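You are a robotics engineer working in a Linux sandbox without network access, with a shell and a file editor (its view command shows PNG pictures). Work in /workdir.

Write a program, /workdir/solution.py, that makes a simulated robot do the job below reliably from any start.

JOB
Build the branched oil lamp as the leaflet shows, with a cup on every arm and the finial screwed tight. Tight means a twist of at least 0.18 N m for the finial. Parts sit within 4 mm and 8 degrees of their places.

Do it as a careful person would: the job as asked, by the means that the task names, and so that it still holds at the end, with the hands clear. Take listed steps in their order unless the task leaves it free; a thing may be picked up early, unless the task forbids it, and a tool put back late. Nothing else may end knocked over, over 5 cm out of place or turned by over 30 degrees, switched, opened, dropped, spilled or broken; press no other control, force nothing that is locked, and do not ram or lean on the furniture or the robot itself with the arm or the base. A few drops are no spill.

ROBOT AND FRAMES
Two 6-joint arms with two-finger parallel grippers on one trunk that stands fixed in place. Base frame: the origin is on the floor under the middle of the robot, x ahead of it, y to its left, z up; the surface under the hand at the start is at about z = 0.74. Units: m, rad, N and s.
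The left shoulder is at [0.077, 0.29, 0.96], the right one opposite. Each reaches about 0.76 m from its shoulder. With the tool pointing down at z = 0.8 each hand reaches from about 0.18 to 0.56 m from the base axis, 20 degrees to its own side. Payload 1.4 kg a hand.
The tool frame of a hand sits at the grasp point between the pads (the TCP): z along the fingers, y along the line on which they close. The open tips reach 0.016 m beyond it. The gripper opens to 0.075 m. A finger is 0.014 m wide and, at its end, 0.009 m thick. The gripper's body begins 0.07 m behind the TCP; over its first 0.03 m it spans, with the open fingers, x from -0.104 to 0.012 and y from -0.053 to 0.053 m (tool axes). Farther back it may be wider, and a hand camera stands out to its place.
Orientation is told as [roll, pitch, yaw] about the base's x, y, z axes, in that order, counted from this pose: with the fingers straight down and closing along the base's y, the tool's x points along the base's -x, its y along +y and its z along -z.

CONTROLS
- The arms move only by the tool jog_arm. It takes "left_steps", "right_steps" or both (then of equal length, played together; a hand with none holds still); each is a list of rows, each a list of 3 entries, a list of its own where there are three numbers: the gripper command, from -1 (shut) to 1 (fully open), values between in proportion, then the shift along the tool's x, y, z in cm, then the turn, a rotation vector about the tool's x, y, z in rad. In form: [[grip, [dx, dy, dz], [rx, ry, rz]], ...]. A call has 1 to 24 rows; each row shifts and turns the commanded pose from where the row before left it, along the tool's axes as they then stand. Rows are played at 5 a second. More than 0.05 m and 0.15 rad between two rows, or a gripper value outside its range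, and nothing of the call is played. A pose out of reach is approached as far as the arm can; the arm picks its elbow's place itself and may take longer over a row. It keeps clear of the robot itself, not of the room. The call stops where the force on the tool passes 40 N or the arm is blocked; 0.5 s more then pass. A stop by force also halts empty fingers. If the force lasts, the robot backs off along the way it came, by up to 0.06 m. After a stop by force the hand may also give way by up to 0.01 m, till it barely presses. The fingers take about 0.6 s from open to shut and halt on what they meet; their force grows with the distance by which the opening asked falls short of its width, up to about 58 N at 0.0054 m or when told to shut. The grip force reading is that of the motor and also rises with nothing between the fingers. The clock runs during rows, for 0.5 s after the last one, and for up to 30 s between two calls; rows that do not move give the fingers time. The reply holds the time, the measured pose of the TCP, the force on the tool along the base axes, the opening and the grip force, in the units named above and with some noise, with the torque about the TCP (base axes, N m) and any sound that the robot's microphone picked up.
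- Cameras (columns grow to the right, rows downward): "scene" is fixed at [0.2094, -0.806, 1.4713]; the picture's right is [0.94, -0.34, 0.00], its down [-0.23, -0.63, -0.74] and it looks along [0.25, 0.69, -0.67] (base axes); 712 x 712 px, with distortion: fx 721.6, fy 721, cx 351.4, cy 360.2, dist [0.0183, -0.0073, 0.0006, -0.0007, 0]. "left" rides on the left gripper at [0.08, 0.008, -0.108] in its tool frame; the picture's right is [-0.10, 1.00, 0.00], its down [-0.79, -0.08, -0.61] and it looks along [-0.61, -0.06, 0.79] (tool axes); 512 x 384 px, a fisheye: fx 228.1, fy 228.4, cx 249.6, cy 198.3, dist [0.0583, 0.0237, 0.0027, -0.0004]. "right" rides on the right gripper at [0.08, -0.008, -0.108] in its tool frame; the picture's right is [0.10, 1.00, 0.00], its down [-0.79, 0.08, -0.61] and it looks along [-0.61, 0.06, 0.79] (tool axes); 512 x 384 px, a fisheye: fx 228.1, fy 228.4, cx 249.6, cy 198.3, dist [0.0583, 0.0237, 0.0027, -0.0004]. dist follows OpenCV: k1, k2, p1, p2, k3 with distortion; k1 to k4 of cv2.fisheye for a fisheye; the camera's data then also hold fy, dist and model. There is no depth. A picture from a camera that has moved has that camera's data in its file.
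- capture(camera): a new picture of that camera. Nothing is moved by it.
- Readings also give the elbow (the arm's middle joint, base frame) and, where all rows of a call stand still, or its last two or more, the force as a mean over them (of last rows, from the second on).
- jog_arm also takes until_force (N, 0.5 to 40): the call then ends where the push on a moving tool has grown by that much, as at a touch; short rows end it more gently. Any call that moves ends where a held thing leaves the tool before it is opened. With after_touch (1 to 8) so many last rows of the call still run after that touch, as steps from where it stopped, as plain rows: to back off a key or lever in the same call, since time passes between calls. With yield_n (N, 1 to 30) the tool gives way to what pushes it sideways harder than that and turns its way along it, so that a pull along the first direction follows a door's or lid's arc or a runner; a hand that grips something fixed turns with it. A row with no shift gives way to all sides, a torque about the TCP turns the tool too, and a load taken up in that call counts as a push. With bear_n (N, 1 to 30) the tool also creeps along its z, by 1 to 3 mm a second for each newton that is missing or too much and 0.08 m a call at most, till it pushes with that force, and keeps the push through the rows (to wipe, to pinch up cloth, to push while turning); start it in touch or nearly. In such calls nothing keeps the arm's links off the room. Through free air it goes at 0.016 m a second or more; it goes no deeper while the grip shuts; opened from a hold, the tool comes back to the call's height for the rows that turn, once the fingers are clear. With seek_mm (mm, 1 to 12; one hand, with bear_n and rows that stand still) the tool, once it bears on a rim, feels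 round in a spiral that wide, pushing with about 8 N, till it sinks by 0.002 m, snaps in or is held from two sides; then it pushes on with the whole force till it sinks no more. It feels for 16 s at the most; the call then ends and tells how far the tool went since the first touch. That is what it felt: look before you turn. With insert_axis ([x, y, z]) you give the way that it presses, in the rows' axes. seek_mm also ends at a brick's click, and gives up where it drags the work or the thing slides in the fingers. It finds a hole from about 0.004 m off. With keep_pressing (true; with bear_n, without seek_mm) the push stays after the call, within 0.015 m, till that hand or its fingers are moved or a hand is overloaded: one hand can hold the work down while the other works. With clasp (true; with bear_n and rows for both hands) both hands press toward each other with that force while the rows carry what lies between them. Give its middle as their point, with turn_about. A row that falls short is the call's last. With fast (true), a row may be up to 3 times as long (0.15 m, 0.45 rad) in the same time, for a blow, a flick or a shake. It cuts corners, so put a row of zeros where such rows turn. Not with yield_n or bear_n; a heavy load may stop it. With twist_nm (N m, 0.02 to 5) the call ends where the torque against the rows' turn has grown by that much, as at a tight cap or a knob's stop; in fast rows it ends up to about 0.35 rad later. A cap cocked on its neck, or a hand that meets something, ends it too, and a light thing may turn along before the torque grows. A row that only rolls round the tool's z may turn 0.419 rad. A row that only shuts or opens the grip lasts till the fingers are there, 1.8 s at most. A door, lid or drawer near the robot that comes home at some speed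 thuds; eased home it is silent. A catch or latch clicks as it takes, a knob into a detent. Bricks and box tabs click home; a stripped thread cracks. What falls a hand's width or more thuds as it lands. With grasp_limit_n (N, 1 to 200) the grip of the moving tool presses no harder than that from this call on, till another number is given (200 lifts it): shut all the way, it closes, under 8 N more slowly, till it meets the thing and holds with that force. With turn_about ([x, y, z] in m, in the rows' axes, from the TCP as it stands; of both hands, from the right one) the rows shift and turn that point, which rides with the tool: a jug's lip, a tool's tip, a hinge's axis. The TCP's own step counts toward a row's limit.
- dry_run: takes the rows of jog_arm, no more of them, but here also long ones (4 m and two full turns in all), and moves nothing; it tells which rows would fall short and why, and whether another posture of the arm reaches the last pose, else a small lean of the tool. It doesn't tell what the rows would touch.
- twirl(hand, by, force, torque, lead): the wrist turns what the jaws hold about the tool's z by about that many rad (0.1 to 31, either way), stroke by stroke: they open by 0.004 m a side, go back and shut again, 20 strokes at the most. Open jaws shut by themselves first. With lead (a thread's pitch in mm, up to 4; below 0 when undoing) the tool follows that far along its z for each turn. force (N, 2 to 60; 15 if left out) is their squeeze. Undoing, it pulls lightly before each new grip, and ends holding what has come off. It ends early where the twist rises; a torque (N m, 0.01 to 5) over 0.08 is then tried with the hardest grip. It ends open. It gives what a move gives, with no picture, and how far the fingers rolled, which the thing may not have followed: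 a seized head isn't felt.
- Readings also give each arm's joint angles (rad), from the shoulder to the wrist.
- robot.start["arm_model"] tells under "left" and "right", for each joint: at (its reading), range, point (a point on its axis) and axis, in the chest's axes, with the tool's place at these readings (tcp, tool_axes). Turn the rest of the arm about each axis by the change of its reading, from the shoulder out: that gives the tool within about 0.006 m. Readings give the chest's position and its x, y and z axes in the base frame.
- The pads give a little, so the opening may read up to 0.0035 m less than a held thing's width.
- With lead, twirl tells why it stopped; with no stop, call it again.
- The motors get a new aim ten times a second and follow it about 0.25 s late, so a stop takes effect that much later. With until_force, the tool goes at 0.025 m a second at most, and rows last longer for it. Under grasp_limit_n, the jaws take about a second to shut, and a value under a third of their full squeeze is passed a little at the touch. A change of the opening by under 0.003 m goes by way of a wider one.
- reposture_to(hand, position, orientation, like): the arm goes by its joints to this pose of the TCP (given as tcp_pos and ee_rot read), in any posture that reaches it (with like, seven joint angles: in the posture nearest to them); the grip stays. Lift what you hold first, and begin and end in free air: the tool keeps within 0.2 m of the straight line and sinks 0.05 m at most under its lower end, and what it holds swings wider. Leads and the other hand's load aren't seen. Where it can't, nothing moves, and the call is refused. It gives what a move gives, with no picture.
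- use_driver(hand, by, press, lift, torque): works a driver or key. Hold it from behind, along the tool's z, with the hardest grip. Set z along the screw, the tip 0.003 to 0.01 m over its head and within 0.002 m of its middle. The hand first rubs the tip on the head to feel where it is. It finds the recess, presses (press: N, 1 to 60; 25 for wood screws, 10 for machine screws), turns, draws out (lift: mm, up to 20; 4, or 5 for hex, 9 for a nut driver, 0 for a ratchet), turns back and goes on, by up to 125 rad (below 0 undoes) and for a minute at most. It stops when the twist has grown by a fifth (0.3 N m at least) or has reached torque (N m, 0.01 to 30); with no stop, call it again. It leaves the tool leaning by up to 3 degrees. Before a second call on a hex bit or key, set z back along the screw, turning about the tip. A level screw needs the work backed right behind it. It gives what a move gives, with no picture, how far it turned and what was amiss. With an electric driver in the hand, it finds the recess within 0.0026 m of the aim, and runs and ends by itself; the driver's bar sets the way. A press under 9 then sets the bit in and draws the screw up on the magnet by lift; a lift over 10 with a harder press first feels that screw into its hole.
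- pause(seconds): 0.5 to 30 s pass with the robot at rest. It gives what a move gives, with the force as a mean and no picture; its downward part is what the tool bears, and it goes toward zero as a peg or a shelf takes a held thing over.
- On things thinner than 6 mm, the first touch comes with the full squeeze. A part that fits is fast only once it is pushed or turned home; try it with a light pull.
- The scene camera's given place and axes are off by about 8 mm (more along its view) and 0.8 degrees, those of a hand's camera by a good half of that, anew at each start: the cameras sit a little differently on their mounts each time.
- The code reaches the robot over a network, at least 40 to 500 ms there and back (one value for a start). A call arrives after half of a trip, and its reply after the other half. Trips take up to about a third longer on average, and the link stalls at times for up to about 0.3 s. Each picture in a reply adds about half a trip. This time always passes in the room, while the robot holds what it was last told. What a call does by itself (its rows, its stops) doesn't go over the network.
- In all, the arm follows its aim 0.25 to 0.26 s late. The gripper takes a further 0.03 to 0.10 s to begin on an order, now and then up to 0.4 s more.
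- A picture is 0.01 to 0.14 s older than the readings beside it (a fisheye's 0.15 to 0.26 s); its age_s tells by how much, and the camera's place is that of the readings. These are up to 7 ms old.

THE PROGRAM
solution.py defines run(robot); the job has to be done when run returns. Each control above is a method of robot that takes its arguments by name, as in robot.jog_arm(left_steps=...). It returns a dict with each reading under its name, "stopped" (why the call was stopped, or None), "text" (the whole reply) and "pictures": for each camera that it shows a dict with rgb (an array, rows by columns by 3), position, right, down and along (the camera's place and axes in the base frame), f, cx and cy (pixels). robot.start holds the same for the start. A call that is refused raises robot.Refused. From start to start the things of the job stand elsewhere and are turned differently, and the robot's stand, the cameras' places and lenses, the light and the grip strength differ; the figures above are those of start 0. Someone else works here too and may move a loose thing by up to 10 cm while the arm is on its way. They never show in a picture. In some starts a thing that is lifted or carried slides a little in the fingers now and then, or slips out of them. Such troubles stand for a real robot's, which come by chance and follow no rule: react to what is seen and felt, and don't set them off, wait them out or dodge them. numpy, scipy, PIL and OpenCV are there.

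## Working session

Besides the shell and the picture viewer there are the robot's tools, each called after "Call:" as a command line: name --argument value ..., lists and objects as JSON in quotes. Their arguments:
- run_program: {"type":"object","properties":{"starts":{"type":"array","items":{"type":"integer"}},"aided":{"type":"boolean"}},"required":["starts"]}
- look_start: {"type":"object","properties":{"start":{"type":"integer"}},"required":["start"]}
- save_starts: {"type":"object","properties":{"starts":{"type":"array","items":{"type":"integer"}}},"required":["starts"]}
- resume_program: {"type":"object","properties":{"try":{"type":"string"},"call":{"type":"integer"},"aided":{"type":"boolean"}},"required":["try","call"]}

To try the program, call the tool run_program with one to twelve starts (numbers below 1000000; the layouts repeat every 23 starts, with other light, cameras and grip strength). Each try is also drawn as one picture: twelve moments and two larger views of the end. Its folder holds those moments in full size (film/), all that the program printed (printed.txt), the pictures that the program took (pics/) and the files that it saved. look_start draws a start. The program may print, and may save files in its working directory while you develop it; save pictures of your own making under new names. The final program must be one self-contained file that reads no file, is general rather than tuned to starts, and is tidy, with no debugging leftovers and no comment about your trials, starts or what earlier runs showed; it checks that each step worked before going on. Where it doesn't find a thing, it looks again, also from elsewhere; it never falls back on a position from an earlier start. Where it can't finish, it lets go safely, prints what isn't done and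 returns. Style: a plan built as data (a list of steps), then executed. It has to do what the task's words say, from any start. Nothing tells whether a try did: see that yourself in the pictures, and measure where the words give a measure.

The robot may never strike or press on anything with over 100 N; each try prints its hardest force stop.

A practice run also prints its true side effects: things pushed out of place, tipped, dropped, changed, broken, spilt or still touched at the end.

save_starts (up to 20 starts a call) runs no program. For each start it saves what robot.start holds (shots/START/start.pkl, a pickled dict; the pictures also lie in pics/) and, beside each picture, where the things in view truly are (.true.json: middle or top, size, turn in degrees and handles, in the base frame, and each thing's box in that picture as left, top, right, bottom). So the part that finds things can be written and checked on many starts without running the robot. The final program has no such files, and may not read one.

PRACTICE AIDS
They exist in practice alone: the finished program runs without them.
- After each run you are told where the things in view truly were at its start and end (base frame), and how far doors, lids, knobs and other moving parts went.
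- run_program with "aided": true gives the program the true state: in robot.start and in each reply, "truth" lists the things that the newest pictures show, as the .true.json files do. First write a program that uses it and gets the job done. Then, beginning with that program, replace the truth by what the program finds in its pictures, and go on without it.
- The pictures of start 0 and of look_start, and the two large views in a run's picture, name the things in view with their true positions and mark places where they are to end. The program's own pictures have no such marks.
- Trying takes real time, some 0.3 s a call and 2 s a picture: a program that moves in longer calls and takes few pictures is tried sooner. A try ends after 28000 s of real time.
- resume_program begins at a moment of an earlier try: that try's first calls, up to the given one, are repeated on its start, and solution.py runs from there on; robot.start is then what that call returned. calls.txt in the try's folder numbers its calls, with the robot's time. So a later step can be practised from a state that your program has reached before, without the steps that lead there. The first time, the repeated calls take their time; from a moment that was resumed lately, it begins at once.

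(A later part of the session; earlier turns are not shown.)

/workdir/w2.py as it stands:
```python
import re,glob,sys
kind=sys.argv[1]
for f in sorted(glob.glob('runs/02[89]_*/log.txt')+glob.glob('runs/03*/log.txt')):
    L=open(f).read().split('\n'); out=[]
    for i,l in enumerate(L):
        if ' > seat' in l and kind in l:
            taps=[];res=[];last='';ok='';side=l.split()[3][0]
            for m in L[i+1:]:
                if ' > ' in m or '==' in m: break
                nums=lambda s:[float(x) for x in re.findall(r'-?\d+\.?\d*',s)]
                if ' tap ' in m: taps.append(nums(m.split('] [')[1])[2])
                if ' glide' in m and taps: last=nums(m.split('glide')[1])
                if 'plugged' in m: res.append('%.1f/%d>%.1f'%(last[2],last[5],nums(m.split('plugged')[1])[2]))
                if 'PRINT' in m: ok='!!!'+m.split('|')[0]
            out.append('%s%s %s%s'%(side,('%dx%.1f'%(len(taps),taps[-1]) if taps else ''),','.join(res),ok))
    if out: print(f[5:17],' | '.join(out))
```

Call:
run_program --starts '[118,124,125,128,131,133,134,136]'

```text
start 118: the program ran to its end; ended at 3886 s after 1446 calls; force stops 0; side effects: none; picture: runs/031_start118/film.png
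truly, at the start (base frame, m): lamp foot middle [0.395, -0.114, 0.849], turned 152.0 degrees; drip dish middle [0.586, -0.287, 0.751], turned 76.0 degrees; short baluster middle [0.583, -0.167, 0.755], turned 65.0 degrees; cross hub middle [0.485, -0.563, 0.749], turned 38.0 degrees; long lamp arm middle [0.349, 0.231, 0.747], turned 101.0 degrees; oil cup middle [0.536, -0.017, 0.754], turned -11.0 degrees; long lamp arm middle [0.418, 0.295, 0.769], turned 96.0 degrees; oil cup middle [0.383, 0.072, 0.754], turned 163.0 degrees; long lamp arm middle [0.628, 0.147, 0.747], turned 64.0 degrees; oil cup middle [0.655, -0.086, 0.754], turned 14.0 degrees; long lamp arm middle [0.659, 0.008, 0.748], turned 55.0 degrees; oil cup middle [0.473, 0.062, 0.754], turned -150.0 degrees; tall baluster middle [0.347, -0.424, 0.77], turned -124.0 degrees; straight hub middle [0.617, -0.458, 0.749], turned 96.0 degrees; short lamp arm middle [0.353, 0.414, 0.747], turned -115.0 degrees; oil cup middle [0.654, 0.329, 0.754], turned 111.0 degrees
truly, at the end (base frame, m): lamp foot middle [0.371, -0.09, 0.849], turned 138.0 degrees; drip dish middle [0.372, -0.089, 0.775], turned 37.0 degrees; short baluster middle [0.372, -0.089, 0.801], turned 102.0 degrees; cross hub middle [0.371, -0.09, 0.825], turned -40.0 degrees; long lamp arm middle [0.321, -0.047, 0.841], turned 140.0 degrees; oil cup middle [0.453, -0.16, 0.87], turned -29.0 degrees; long lamp arm middle [0.329, -0.14, 0.841], turned -130.0 degrees; long lamp arm middle [0.421, -0.133, 0.841], turned -40.0 degrees; oil cup middle [0.441, -0.008, 0.87], turned 13.0 degrees; long lamp arm middle [0.414, -0.04, 0.841], turned 50.0 degrees; oil cup middle [0.29, -0.02, 0.87], turned -157.0 degrees; tall baluster middle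 [0.371, -0.09, 0.864], turned -11.0 degrees; straight hub middle [0.371, -0.09, 0.903], turned 48.0 degrees; short lamp arm middle [0.403, -0.056, 0.92], turned 48.0 degrees; oil cup middle [0.419, -0.039, 0.949], turned 74.0 degrees; short lamp arm middle [0.339, -0.125, 0.92], turned -132.0 degrees
83 mount dish 1 of 1: the dish is not where it was
656 mount cup 1 of 6: the cup does not sit on the long arm
828 mount cup 1 of 6: the cup does not go on the long arm
953 mount cup 1 of 6: the cup does not sit on the long arm
1091 mount cup 3 of 6: the right hand was held up
1444 mount cup 6 of 6: no cup can be taken
1444 mount cup 6 of 6: no cup can be taken
1444 mount cup 6 of 6: no cup can be taken
1444 mount cup 6 of 6: no cup can be taken
1444 mount cup 6 of 6: no cup can be taken
1444 mount cup 6 of 6: no cup can be taken
1444 mount cup 6 of 6: no cup can be taken
1444 mount cup 6 of 6: no cup can be taken
1444 mount cup 6 of 6: no cup can be taken
1444 mount cup 6 of 6: no cup can be taken
1444 mount cup 6 of 6: no cup can be taken
1444 mount cup 6 of 6: no cup can be taken
1446 undone ['mount cup 6 of 6'] 5

start 124: the program ran to its end; ended at 3803 s after 1374 calls; force stops 0; side effects: none; picture: runs/031_start124/film.png
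truly, at the start (base frame, m): lamp foot middle [0.338, -0.194, 0.849], turned -125.0 degrees; drip dish middle [0.7, -0.514, 0.751], turned 23.0 degrees; short baluster middle [0.449, -0.401, 0.755], turned 127.0 degrees; cross hub middle [0.388, -0.686, 0.749], turned -7.0 degrees; long lamp arm middle [0.648, 0.082, 0.749], turned -14.0 degrees; oil cup middle [0.443, -0.003, 0.754], turned 171.0 degrees; long lamp arm middle [0.632, -0.193, 0.747], turned -73.0 degrees; oil cup middle [0.303, -0.018, 0.754], turned 174.0 degrees; long lamp arm middle [0.276, 0.074, 0.748], turned 82.0 degrees; oil cup middle [0.48, -0.259, 0.754], turned 177.0 degrees; long lamp arm middle [0.645, 0.034, 0.747], turned -65.0 degrees; oil cup middle [0.541, -0.087, 0.754], turned -104.0 degrees; tall baluster middle [0.594, -0.382, 0.77], turned 100.0 degrees; straight hub middle [0.349, -0.368, 0.749], turned 0.0 degrees; short lamp arm middle [0.293, 0.192, 0.747], turned 101.0 degrees; oil cup middle [0.553, -0.195, 0.754], turned 112.0 degrees
truly, at the end (base frame, m): lamp foot middle [0.355, -0.119, 0.849], turned -136.0 degrees; drip dish middle [0.356, -0.118, 0.775], turned 123.0 degrees; short baluster middle [0.356, -0.119, 0.801], turned -64.0 degrees; cross hub middle [0.355, -0.119, 0.825], turned 41.0 degrees; long lamp arm middle [0.305, -0.161, 0.841], turned -139.0 degrees; oil cup middle [0.273, -0.189, 0.87], turned 165.0 degrees; long lamp arm middle [0.312, -0.069, 0.841], turned 131.0 degrees; oil cup middle [0.409, -0.074, 0.949], turned 180.0 degrees; oil cup middle [0.425, -0.199, 0.87], turned -178.0 degrees; long lamp arm middle [0.405, -0.075, 0.841], turned 41.0 degrees; oil cup middle [0.284, -0.038, 0.87], turned -64.0 degrees; tall baluster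 middle [0.356, -0.119, 0.864], turned -170.0 degrees; straight hub middle [0.355, -0.119, 0.903], turned 40.0 degrees; short lamp arm middle [0.319, -0.149, 0.92], turned -140.0 degrees; oil cup middle [0.301, -0.164, 0.949], turned 90.0 degrees; short lamp arm middle [0.391, -0.088, 0.92], turned 40.0 degrees
60 place the foot: the cup is not where it was
320 mount long arm 2 of 4: the right hand was held up
430 mount long arm 3 of 4: the long arm is not where it was
1374 undone [] 0

start 125: the program ran to its end; ended at 3317 s after 1327 calls; force stops 0; side effects: none; picture: runs/031_start125/film.png
truly, at the start (base frame, m): lamp foot middle [0.375, -0.133, 0.849], turned -84.0 degrees; drip dish middle [0.681, -0.097, 0.751], turned -56.0 degrees; short baluster middle [0.427, -0.009, 0.755], turned -47.0 degrees; cross hub middle [0.227, -0.07, 0.749], turned -131.0 degrees; long lamp arm middle [0.361, 0.248, 0.747], turned -114.0 degrees; oil cup middle [0.336, 0.103, 0.754], turned -155.0 degrees; long lamp arm middle [0.565, 0.249, 0.747], turned -48.0 degrees; oil cup middle [0.23, 0.112, 0.754], turned 5.0 degrees; long lamp arm middle [0.581, 0.408, 0.748], turned -177.0 degrees; oil cup middle [0.566, 0.126, 0.754], turned 112.0 degrees; long lamp arm middle [0.4, 0.431, 0.769], turned 83.0 degrees; oil cup middle [0.493, 0.193, 0.754], turned 154.0 degrees; tall baluster middle [0.433, -0.352, 0.77], turned -135.0 degrees; straight hub middle [0.332, -0.315, 0.749], turned -139.0 degrees; short lamp arm middle [0.441, 0.084, 0.747], turned -163.0 degrees; oil cup middle [0.291, 0.016, 0.754], turned 109.0 degrees
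truly, at the end (base frame, m): lamp foot middle [0.352, -0.106, 0.849], turned -40.0 degrees; drip dish middle [0.352, -0.106, 0.775], turned -10.0 degrees; short baluster middle [0.352, -0.106, 0.801], turned -65.0 degrees; cross hub middle [0.351, -0.106, 0.825], turned -132.0 degrees; long lamp arm middle [0.303, -0.062, 0.841], turned 138.0 degrees; oil cup middle [0.432, -0.178, 0.87], turned 173.0 degrees; long lamp arm middle [0.401, -0.15, 0.841], turned -42.0 degrees; oil cup middle [0.423, -0.026, 0.87], turned 68.0 degrees; long lamp arm middle [0.308, -0.155, 0.841], turned -132.0 degrees; oil cup middle [0.399, -0.054, 0.949], turned 94.0 degrees; long lamp arm middle [0.395, -0.057, 0.841], turned 48.0 degrees; oil cup middle [0.304, -0.158, 0.949], turned 113.0 degrees; tall baluster middle [0.352, -0.107, 0.864], turned -71.0 degrees; straight hub middle [0.352, -0.106, 0.903], turned -133.0 degrees; short lamp arm middle [0.384, -0.071, 0.92], turned 47.0 degrees; oil cup middle [0.28, -0.187, 0.87], turned 105.0 degrees
683 mount tall baluster 1 of 1: the finial is not where it was
1315 inspect the lamp: the cup does not sit on the long arm
1325 mount cup 6 of 6: no cup can be taken
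1325 mount cup 6 of 6: no cup can be taken
1325 mount cup 6 of 6: no cup can be taken
1325 mount cup 6 of 6: no cup can be taken
1325 mount cup 6 of 6: no cup can be taken
1325 mount cup 6 of 6: no cup can be taken
1325 mount cup 6 of 6: no cup can be taken
1325 mount cup 6 of 6: no cup can be taken
1325 mount cup 6 of 6: no cup can be taken
1325 mount cup 6 of 6: no cup can be taken
1325 mount cup 6 of 6: no cup can be taken
1325 mount cup 6 of 6: no cup can be taken
1327 undone ['mount cup 6 of 6'] 5

start 128: the program ran to its end; ended at 3573 s after 1419 calls; force stops 0; side effects: none; picture: runs/031_start128/film.png
truly, at the start (base frame, m): lamp foot middle [0.486, 0.016, 0.849], turned -89.0 degrees; drip dish middle [0.442, -0.294, 0.751], turned -12.0 degrees; short baluster middle [0.642, -0.03, 0.755], turned 91.0 degrees; cross hub middle [0.53, -0.477, 0.749], turned 44.0 degrees; long lamp arm middle [0.393, 0.387, 0.769], turned 87.0 degrees; oil cup middle [0.434, 0.174, 0.754], turned -126.0 degrees; long lamp arm middle [0.327, 0.141, 0.747], turned -94.0 degrees; oil cup middle [0.649, 0.235, 0.754], turned -58.0 degrees; long lamp arm middle [0.473, 0.382, 0.769], turned 87.0 degrees; oil cup middle [0.538, -0.164, 0.754], turned -141.0 degrees; long lamp arm middle [0.657, 0.089, 0.747], turned -134.0 degrees; oil cup middle [0.343, 0.267, 0.754], turned -29.0 degrees; tall baluster middle [0.347, -0.164, 0.77], turned -69.0 degrees; straight hub middle [0.459, -0.105, 0.749], turned 138.0 degrees; short lamp arm middle [0.298, 0.388, 0.741], turned 5.0 degrees; oil cup middle [0.681, 0.314, 0.754], turned -108.0 degrees
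truly, at the end (base frame, m): lamp foot middle [0.36, -0.112, 0.849], turned -52.0 degrees; drip dish middle [0.361, -0.111, 0.775], turned 16.0 degrees; short baluster middle [0.36, -0.112, 0.801], turned 69.0 degrees; cross hub middle [0.36, -0.112, 0.825], turned 37.0 degrees; long lamp arm middle [0.412, -0.072, 0.841], turned 37.0 degrees; oil cup middle [0.274, -0.178, 0.87], turned -104.0 degrees; long lamp arm middle [0.4, -0.164, 0.841], turned -53.0 degrees; oil cup middle [0.301, -0.151, 0.949], turned -95.0 degrees; long lamp arm middle [0.308, -0.152, 0.841], turned -143.0 degrees; oil cup middle [0.295, -0.026, 0.87], turned -126.0 degrees; long lamp arm middle [0.32, -0.06, 0.841], turned 127.0 degrees; oil cup middle [0.425, -0.198, 0.87], turned -98.0 degrees; tall baluster middle [0.36, -0.113, 0.864], turned -5.0 degrees; straight hub middle [0.36, -0.112, 0.903], turned -147.0 degrees; short lamp arm middle [0.4, -0.086, 0.92], turned 33.0 degrees; oil cup middle [0.42, -0.074, 0.949], turned -151.0 degrees
407 mount long arm 3 of 4: the long arm slipped out of the fingers
685 mount cup 2 of 6: the cup does not sit in the fingers as it should
1219 mount finial 1 of 1: the finial slipped out of the fingers
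1419 undone [] 0

start 131: the program ran to its end; ended at 3845 s after 1666 calls; force stops 0; side effects: none; picture: runs/031_start131/film.png
truly, at the start (base frame, m): lamp foot middle [0.491, -0.166, 0.849], turned -84.0 degrees; drip dish middle [0.554, -0.471, 0.751], turned 178.0 degrees; short baluster middle [0.526, -0.689, 0.755], turned -53.0 degrees; cross hub middle [0.375, -0.566, 0.749], turned -56.0 degrees; long lamp arm middle [0.345, -0.201, 0.747], turned -81.0 degrees; oil cup middle [0.525, -0.026, 0.754], turned 84.0 degrees; long lamp arm middle [0.489, 0.249, 0.769], turned 73.0 degrees; oil cup middle [0.33, -0.019, 0.754], turned 174.0 degrees; long lamp arm middle [0.403, 0.076, 0.747], turned -149.0 degrees; oil cup middle [0.696, -0.163, 0.754], turned 54.0 degrees; long lamp arm middle [0.668, 0.277, 0.747], turned -12.0 degrees; oil cup middle [0.609, -0.181, 0.754], turned -171.0 degrees; tall baluster middle [0.523, -0.336, 0.77], turned -40.0 degrees; straight hub middle [0.674, -0.465, 0.749], turned 11.0 degrees; short lamp arm middle [0.643, 0.012, 0.747], turned 102.0 degrees; oil cup middle [0.66, -0.076, 0.754], turned -131.0 degrees
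truly, at the end (base frame, m): lamp foot middle [0.385, -0.107, 0.849], turned -47.0 degrees; drip dish middle [0.384, -0.108, 0.775], turned -161.0 degrees; oil cup middle [0.334, -0.156, 0.949], turned 131.0 degrees; oil cup middle [0.465, -0.178, 0.87], turned -74.0 degrees; long lamp arm middle [0.342, -0.157, 0.841], turned -131.0 degrees; tall baluster middle [0.384, -0.108, 0.864], turned -27.0 degrees; straight hub middle [0.385, -0.107, 0.903], turned 43.0 degrees; short lamp arm middle [0.351, -0.14, 0.92], turned -137.0 degrees; oil cup middle [0.446, -0.173, 0.758], turned 7.0 degrees; short lamp arm middle [0.419, -0.074, 0.92], turned 43.0 degrees; oil cup middle [0.314, -0.189, 0.87], turned 77.0 degrees; crown bowl middle [0.757, -0.242, 0.758], turned 175.0 degrees; finial middle [0.397, -0.683, 0.762], turned 16.0 degrees
595 mount cup 1 of 6: the cup is not where it was
790 mount cup 4 of 6: the cup does not sit on the long arm
992 mount cup 4 of 6: the cup does not go on the long arm
1157 mount cup 4 of 6: the cup does not sit in the fingers as it should
1315 mount cup 4 of 6: the cup does not sit on the long arm
1663 mount cup 6 of 6: no cup can be taken
1663 mount cup 6 of 6: no cup can be taken
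1663 mount cup 6 of 6: no cup can be taken
1663 mount cup 6 of 6: no cup can be taken
1663 mount cup 6 of 6: no cup can be taken
1663 mount cup 6 of 6: no cup can be taken
1663 mount cup 6 of 6: no cup can be taken
1663 mount cup 6 of 6: no cup can be taken
1663 mount cup 6 of 6: no cup can be taken
1663 mount cup 6 of 6: no cup can be taken
1663 mount cup 6 of 6: no cup can be taken
1663 mount cup 6 of 6: no cup can be taken
1666 undone ['mount cup 6 of 6'] 5

start 133: the program ran to its end; ended at 3203 s after 1374 calls; force stops 0; side effects: tree cup5 on the floor; picture: runs/031_start133/film.png
truly, at the start (base frame, m): lamp foot middle [0.49, 0.01, 0.849], turned -90.0 degrees; drip dish middle [0.568, -0.17, 0.751], turned -85.0 degrees; short baluster middle [0.344, -0.309, 0.755], turned 135.0 degrees; cross hub middle [0.463, -0.317, 0.749], turned 112.0 degrees; long lamp arm middle [0.473, 0.515, 0.753], turned 180.0 degrees; oil cup middle [0.395, 0.135, 0.754], turned -163.0 degrees; long lamp arm middle [0.44, 0.253, 0.753], turned 167.0 degrees; oil cup middle [0.347, 0.281, 0.754], turned 174.0 degrees; long lamp arm middle [0.47, 0.39, 0.769], turned 90.0 degrees; oil cup middle [0.626, 0.196, 0.754], turned 137.0 degrees; long lamp arm middle [0.658, 0.458, 0.747], turned -98.0 degrees; oil cup middle [0.665, -0.025, 0.754], turned 174.0 degrees; tall baluster middle [0.438, -0.439, 0.77], turned -28.0 degrees; straight hub middle [0.442, -0.107, 0.749], turned 160.0 degrees; short lamp arm middle [0.496, 0.158, 0.747], turned -52.0 degrees; oil cup middle [0.323, 0.168, 0.754], turned 25.0 degrees
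truly, at the end (base frame, m): lamp foot middle [0.364, -0.114, 0.849], turned -134.0 degrees; drip dish middle [0.365, -0.114, 0.775], turned -110.0 degrees; long lamp arm middle [0.318, -0.068, 0.841], turned 135.0 degrees; oil cup middle [0.408, -0.058, 0.949], turned 125.0 degrees; straight hub middle [0.364, -0.114, 0.903], turned -128.0 degrees; short lamp arm middle [0.393, -0.077, 0.92], turned 52.0 degrees; oil cup middle [0.44, -0.19, 0.87], turned -31.0 degrees; short lamp arm middle [0.336, -0.152, 0.92], turned -128.0 degrees; crown bowl middle [0.735, -0.17, 0.758], turned 52.0 degrees; finial middle [0.348, -0.401, 0.762], turned -109.0 degrees; arm holder middle [0.49, 0.39, 0.751], turned -90.0 degrees
245 mount long arm 1 of 4: the long arm slipped out of the fingers
744 mount tall baluster 1 of 1: the tall baluster slipped out of the fingers
1099 mount cup 6 of 6: the cup does not sit on the short arm
1194 mount cup 6 of 6: no cup can be taken
1283 mount cup 6 of 6: no cup can be taken
1373 mount cup 6 of 6: no cup can be taken
1373 mount cup 6 of 6: no cup can be taken
1373 mount cup 6 of 6: no cup can be taken
1373 mount cup 6 of 6: no cup can be taken
1373 mount cup 6 of 6: no cup can be taken
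1373 mount cup 6 of 6: no cup can be taken
1373 mount cup 6 of 6: no cup can be taken
1373 mount cup 6 of 6: no cup can be taken
1373 mount cup 6 of 6: no cup can be taken
1374 undone ['mount cup 6 of 6'] 5

start 134: the program ran to its end; ended at 2314 s after 1009 calls; force stops 0; side effects: none; picture: runs/031_start134/film.png
truly, at the start (base frame, m): lamp foot middle [0.555, -0.211, 0.849], turned -72.0 degrees; drip dish middle [0.605, -0.407, 0.751], turned 34.0 degrees; short baluster middle [0.273, -0.45, 0.755], turned 156.0 degrees; cross hub middle [0.433, -0.504, 0.749], turned 80.0 degrees; long lamp arm middle [0.445, -0.032, 0.747], turned -59.0 degrees; oil cup middle [0.355, -0.018, 0.754], turned -171.0 degrees; long lamp arm middle [0.253, 0.013, 0.747], turned 116.0 degrees; oil cup middle [0.553, -0.042, 0.754], turned -178.0 degrees; long lamp arm middle [0.331, 0.15, 0.748], turned 130.0 degrees; oil cup middle [0.413, -0.166, 0.754], turned 113.0 degrees; long lamp arm middle [0.562, 0.328, 0.766], turned 172.0 degrees; oil cup middle [0.432, 0.133, 0.754], turned 17.0 degrees; tall baluster middle [0.313, -0.219, 0.77], turned 135.0 degrees; straight hub middle [0.295, -0.306, 0.749], turned -127.0 degrees; short lamp arm middle [0.615, 0.174, 0.747], turned -65.0 degrees; oil cup middle [0.4, -0.246, 0.754], turned 142.0 degrees
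truly, at the end (base frame, m): lamp foot middle [0.373, -0.127, 0.849], turned -48.0 degrees; drip dish middle [0.373, -0.127, 0.777], turned 48.0 degrees; short baluster middle [0.404, -0.108, 0.78], turned 166.0 degrees; cross hub middle [0.433, -0.504, 0.749], turned 80.0 degrees; long lamp arm middle [0.479, -0.075, 0.748], turned -58.0 degrees; oil cup middle [0.394, 0.425, 0.754], turned -107.0 degrees; long lamp arm middle [0.253, 0.013, 0.747], turned 116.0 degrees; oil cup middle [0.559, -0.037, 0.754], turned -164.0 degrees; long lamp arm middle [0.331, 0.15, 0.748], turned 130.0 degrees; oil cup middle [0.368, -0.355, 0.754], turned 85.0 degrees; long lamp arm middle [0.562, 0.328, 0.766], turned 172.0 degrees; oil cup middle [0.432, 0.133, 0.754], turned 17.0 degrees; tall baluster middle [0.351, -0.443, 0.77], turned 106.0 degrees; straight hub middle [0.295, -0.306, 0.749], turned -127.0 degrees; short lamp arm middle [0.615, 0.174, 0.747], turned -65.0 degrees; oil cup middle [0.322, -0.525, 0.754], turned 89.0 degrees
183 find the parts: the foot is not to be seen
294 place the foot: the long arm is not where it was
347 place the foot: the cup is not where it was
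366 place the foot: the cup is not where it was
382 place the foot: the long arm is not where it was
399 place the foot: the long arm is not where it was
415 place the foot: the cup is not where it was
433 place the foot: the cup is not where it was
450 place the foot: the long arm is not where it was
514 place the foot: the dish is not where it was
645 mount short baluster 1 of 1: the short baluster does not sit on the rod
665 mount short baluster 1 of 1: the cup is not where it was
687 mount short baluster 1 of 1: the cup is not where it was
705 mount short baluster 1 of 1: the short arm is not where it was
736 mount short baluster 1 of 1: the cup is not where it was
754 mount short baluster 1 of 1: the cup is not where it was
770 mount short baluster 1 of 1: the short baluster is not where it was
821 mount short baluster 1 of 1: the fingers did not close on the short baluster as they should
922 mount short baluster 1 of 1: no short baluster can be taken
962 mount short baluster 1 of 1: the cup is not where it was
983 mount short baluster 1 of 1: the cup is not where it was
1008 mount short baluster 1 of 1: the fingers did not close on the short arm as they should
1009 undone ['mount short baluster 1 of 1'] 20

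start 136: the program ran to its end; ended at 3402 s after 1253 calls; force stops 0; side effects: none; picture: runs/031_start136/film.png
truly, at the start (base frame, m): lamp foot middle [0.47, -0.091, 0.849], turned 3.0 degrees; drip dish middle [0.637, -0.108, 0.751], turned 96.0 degrees; short baluster middle [0.624, -0.253, 0.755], turned -16.0 degrees; cross hub middle [0.405, -0.251, 0.749], turned -83.0 degrees; long lamp arm middle [0.525, 0.155, 0.747], turned -147.0 degrees; oil cup middle [0.395, 0.041, 0.754], turned -167.0 degrees; long lamp arm middle [0.416, 0.134, 0.747], turned -76.0 degrees; oil cup middle [0.391, 0.407, 0.754], turned -88.0 degrees; long lamp arm middle [0.643, 0.282, 0.748], turned 128.0 degrees; oil cup middle [0.526, 0.026, 0.754], turned -88.0 degrees; long lamp arm middle [0.607, 0.468, 0.769], turned 94.0 degrees; oil cup middle [0.514, 0.317, 0.754], turned 49.0 degrees; tall baluster middle [0.384, -0.391, 0.77], turned 101.0 degrees; straight hub middle [0.493, -0.389, 0.749], turned -170.0 degrees; short lamp arm middle [0.401, 0.239, 0.747], turned -8.0 degrees; oil cup middle [0.53, 0.245, 0.754], turned -168.0 degrees
truly, at the end (base frame, m): lamp foot middle [0.369, -0.106, 0.849], turned -39.0 degrees; drip dish middle [0.368, -0.106, 0.775], turned 144.0 degrees; short baluster middle [0.37, -0.105, 0.801], turned 9.0 degrees; cross hub middle [0.369, -0.106, 0.825], turned 140.0 degrees; long lamp arm middle [0.411, -0.055, 0.841], turned 50.0 degrees; oil cup middle [0.287, -0.036, 0.87], turned -139.0 degrees; long lamp arm middle [0.419, -0.148, 0.841], turned -40.0 degrees; oil cup middle [0.323, -0.159, 0.949], turned -168.0 degrees; long lamp arm middle [0.319, -0.063, 0.841], turned 140.0 degrees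; oil cup middle [0.439, -0.023, 0.87], turned -84.0 degrees; long lamp arm middle [0.327, -0.156, 0.841], turned -130.0 degrees; oil cup middle [0.416, -0.052, 0.949], turned -15.0 degrees; tall baluster middle [0.37, -0.105, 0.864], turned -128.0 degrees; straight hub middle [0.369, -0.105, 0.903], turned -131.0 degrees; short lamp arm middle [0.4, -0.07, 0.92], turned 49.0 degrees; oil cup middle [0.451, -0.174, 0.87], turned 172.0 degrees
186 mount cross hub 1 of 1: the cross hub slipped out of the fingers
361 mount long arm 3 of 4: the long arm slipped out of the fingers
405 mount long arm 3 of 4: the fingers did not close on the long arm as they should
748 mount straight hub 1 of 1: the straight hub slipped out of the fingers
868 mount short arm 2 of 2: the left hand was held up
871 mount short arm 2 of 2: the short arm slipped out of the fingers
1253 undone [] 0
```

```bash
cd /workdir && ls && wc -l src/*.py && python3 w2.py cup 2>&1 | tail -80
```

```text
build.sh
ck.py
crops.py
dev.py
dim.py
ds
e1.py
edit.py
exp
final.sh
fits.py
held.py
lg.py
lg.sh
mk.sh
mkbench.py
mkds.py
mock.py
mock2.py
mock3.py
mockall.sh
mont.py
ms.sh
ov.py
ovs.py
p16.py
p17.py
p18.py
p19.py
p20.py
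p21.py
p22.py
p23.py
picks.py
pics
replay.py
runs
s10.py
s11.py
s12.py
s13.py
s14.py
s15.py
s7.py
s8.py
s9.py
sdbg.py
shots
solution.py
src
src_ctx10
src_ctx11
src_ctx12
src_ctx14
src_ctx16a
src_ctx17a
src_ctx17b
src_ctx4
src_ctx7
src_ctx8
srv.sh
start0
study1.py
study2.py
study3.py
study4.py
study5.py
study6.py
t1.py
t10.py
t11.py
t12.py
t13.py
t14.py
t15.py
t16.py
t17.py
t18.py
t19.py
t2.py
t20.py
t21.py
t22.py
t23.py
t24.py
t3.py
t4.py
t5.py
t6.py
t7.py
t8.py
t9.py
tdet.py
u1.py
u10.py
u11.py
u12.py
u13.py
u14.py
u15.py
u16.py
u17.py
u18.py
u19.py
u2.py
u20.py
u21.py
u22.py
u23.py
u24.py
u25.py
u26.py
u27.py
u28.py
u29.py
u3.py
u30.py
u31.py
u32.py
u33.py
u34.py
u35.py
u36.py
u4.py
u5.py
u6.py
u7.py
u8.py
u9.py
v
vw.py
w1.py
w2.py
why.py
   231 src/bench.py
    82 src/body.py
   140 src/cam.py
    96 src/eyes.py
   369 src/find.py
   145 src/fit.py
   121 src/grasp.py
   232 src/hand.py
    12 src/head.py
   209 src/job.py
   146 src/kin.py
    59 src/parts.py
   405 src/plan.py
   166 src/shape.py
   449 src/skills.py
   219 src/table.py
  3081 total
028_start69/ r1x-7.3 1.5/0>0.5 | l1x-7.1 2.0/0>-0.3 | l1x-6.4 1.3/1>0.3 | r1x-6.8 1.6/1>0.5 | l1x-5.5 3.4/-1>-0.9 | l1x-3.5 4.1/-2>1.0
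028_start70/ l1x-6.4 0.7/1>0.5 | l1x-6.5 2.3/0>-0.8 | r1x-7.6 1.0/1>-0.9 | r1x-7.4 1.7/0>1.2 | r2x-7.9 6.8/4>7.9,1.6/1>-0.0 | l1x-6.6 2.3/0>-0.6
028_start71/ r1x-7.3 0.1/0>0.1 | r1x-6.6 1.5/0>0.8 | r1x-7.1 1.2/1>-0.6 | l1x-7.8 3.8/1>1.2 | r1x-6.1 2.9/2>2.0 | l1x-6.4 1.9/3>0.7
028_start81/ l1x-5.8 2.0/-1>-0.3 | r20x-6.3 5.1/4>10.1,2.4/2>1.0 | r1x-6.0 1.9/-2>0.9 | r1x-6.2 3.1/1>0.9 | r1x-4.2 1.1/1>2.7 | l1x-4.7 3.6/2>0.4
028_start84/ r1x-7.1 0.1/2>-3.2 | l1x-7.6 2.6/1>0.3 | l2x-6.3 5.7/1>8.0,1.3/1>-0.3 | r1x-7.3 2.2/0>0.5 | l1x-5.4 3.6/-1>0.5 | l1x-3.1 4.0/0>0.4
028_start86/ l1x-5.7 1.5/0>1.4 | r1x-6.3 0.7/1>-0.9 | l1x-8.0 2.0/1>1.9 | r1x-6.5 1.8/1>0.8 | l1x-5.9 3.3/1>2.1 | l1x-5.7 3.1/-2>0.5
029_start100 r1x-7.6 0.3/0>-2.4 | r1x-5.7 1.0/-1>-1.5 | l1x-8.3 3.6/0>0.9 | r1x-7.5 2.6/0>0.9 | r1x-7.3 1.4/0>0.7 | l1x-7.0 2.4/1>-0.0
029_start108 r1x-7.3 1.1/0>-2.0 | r1x-6.9 1.1/0>-0.3 | r1x-6.7 2.4/0>-1.0 | r1x-6.5 2.7/0>0.3
029_start96/ r1x-6.8 1.2/0>-0.2 | l1x-7.2 2.0/-1>1.3 | l1x-5.7 3.3/0>1.2 | r1x-6.2 2.3/2>1.0 | l1x-5.3 3.2/-1>0.8 | l1x-6.6 2.5/0>-0.4
029_start97/ l1x-7.2 1.0/-1>1.0 | r1x-6.8 2.5/0>-0.6 | l1x-6.5 3.6/0>1.9 | l1x-5.7 3.1/0>0.5 | r1x-7.1 2.4/3>1.4 | l1x-7.7 4.1/0>0.9
029_start98/ r1x-5.8 1.2/0>0.9 | r1x-6.9 1.5/0>0.0 | l1x-6.6 2.4/1>1.3 | l2x-7.2 3.8/2>0.4 | l1x-7.2 2.6/0>-0.2 | r1x-8.1 2.3/0>0.2
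029_start99/ r2x-6.8 4.4/3>4.9,0.7/0>-1.6 | r1x-5.7 1.9/0>-0.4 | r1x-6.5 2.8/0>0.6 | r1x-6.6 2.2/1>-0.7 | r1x-6.9 2.1/1>-1.3 | l1x-4.1 3.0/0>-0.3
030_start102 r1x-4.6 4.4/3>-2.7!!!583 | r1x-7.0 0.8/0>-1.3 | r1x-4.1 4.9/3>2.5!!!669 | r1x-7.9 0.5/0>-1.1 | l1x-3.8 3.7/-2>-0.3 | l1x-5.6 2.8/0>-0.8 | l2x-6.0 3.2/-1>-0.1
030_start103 l1x-7.2 1.6/0>0.2 | r1x-7.0 -0.3/0>-1.9 | r1x-7.0 2.2/2>0.5 | r1x-5.2 3.4/-1>0.9 | l1x-5.3 2.7/1>0.9 | l1x-5.0 3.1/0>-0.3
030_start106 l1x-6.3 1.0/0>1.9 | r1x-6.8 0.5/0>-0.1!!!734 | l1x-5.6 2.0/-1>-0.7 | r1x-6.5 2.9/1>0.2 | r1x-6.3 3.0/0>-0.5 | r2x-6.0 4.6/1>0.8
030_start112 l1x-4.8 2.4/0>-0.6 | l3x-6.5 4.9/1>5.1,4.7/2>6.8,0.9/0>1.1 | l1x-5.4 3.5/1>0.5 | l1x-4.4 4.6/0>2.5 | l1x-3.4 1.3/2>-0.4 | l1x-8.0 3.0/1>-0.1
030_start113 r1x-5.3 3.9/4>1.0!!!541 | l1x-7.5 2.3/0>-0.5 | l1x-7.4 1.9/1>-0.3 | l4x-5.4 3.5/1>0.6
030_start114 r1x-6.7 1.0/0>-2.1 | r1x-6.4 0.1/1>0.2 | r1x-6.8 2.7/1>-0.4 | r1x-6.6 3.5/-1>0.9 | r1x-6.3 2.8/1>-0.6 | l1x-5.0 3.0/0>0.1
031_start118 r26x-10.2 7.2/4>11.4,-1.2/2>-4.0!!!656 | r13x-7.1 3.0/0>3.2,7.4/3>6.4,3.1/1>3.4,3.8/1>6.2!!!828 | r4x-7.8 3.6/1>0.3!!!953 | l4x-6.6 3.5/1>-0.3 | r3x-7.5 3.0/0>-0.6 | l5x-7.7 4.1/0>-1.2 | l3x-7.5 3.4/0>0.2
031_start124 r9x-3.2 3.3/3>7.8,3.8/2>5.2,3.5/2>-0.4 | r3x-7.0 3.0/2>3.2 | r4x-6.2 4.0/1>1.0 | l3x-4.8 5.8/2>1.0 | r3x-5.0 5.7/2>1.0 | r3x-4.7 3.6/2>-0.5
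031_start125 r6x-6.3 4.1/3>3.0,4.2/3>2.2 | r3x-7.8 2.9/1>-0.6 | r5x-6.6 3.6/1>-1.0 | l3x-6.1 5.0/0>-1.5 | l5x-6.8 4.9/0>-0.4 | l3x-5.4 4.6/1>-0.1
031_start128 r3x-6.7 3.0/2>-0.3 | l6x-6.9 9.1/1>6.1,5.4/1>4.3!!!685 | r3x-3.0 6.8/7>-1.3 | l3x-5.2 4.1/0>0.1 | r6x-6.6 4.2/1>3.5,3.8/1>-0.6 | l3x-6.0 4.1/-1>-0.6 | l6x-6.0 4.6/0>2.1
031_start131 r6x-6.8 3.3/3>6.5,3.5/3>-0.0 | r3x-7.7 3.3/0>2.6 | l3x-6.3 4.7/1>1.4 | r12x-6.3 3.7/1>0.0!!!790 | r41x-2.9 8.3/3>1.6,5.5/1>9.0,8.4/3>9.8!!!992 | r23x-3.0 7.4/5>7.9,8.4/4>9.3,7.9/4>3.1!!!1157 | r12x-5.3 4.9/0>0.0!!!1315 | l3x-6.9 5.6/-1>1.0 | r3x-5.7 5.1/2>-0.6
031_start133 l10x-6.7 8.4/3>7.5,3.2/2>0.5 | r5x-6.2 3.9/0>0.1 | l5x-6.0 3.8/-1>-0.3 | l13x-5.2 5.1/0>3.5,6.5/0>7.2,5.9/1>0.6 | l3x-6.2 4.5/0>1.8 | l20x-6.4 3.8/2>-1.3!!!1099
031_start136 r3x-7.2 3.3/2>-0.3 | l3x-6.0 4.1/0>-1.0 | l3x-5.8 4.1/1>0.5 | l13x-5.9 5.4/0>3.9,4.6/0>0.4 | l3x-6.7 4.9/0>-0.7 | l3x-5.4 4.7/3>1.1
```

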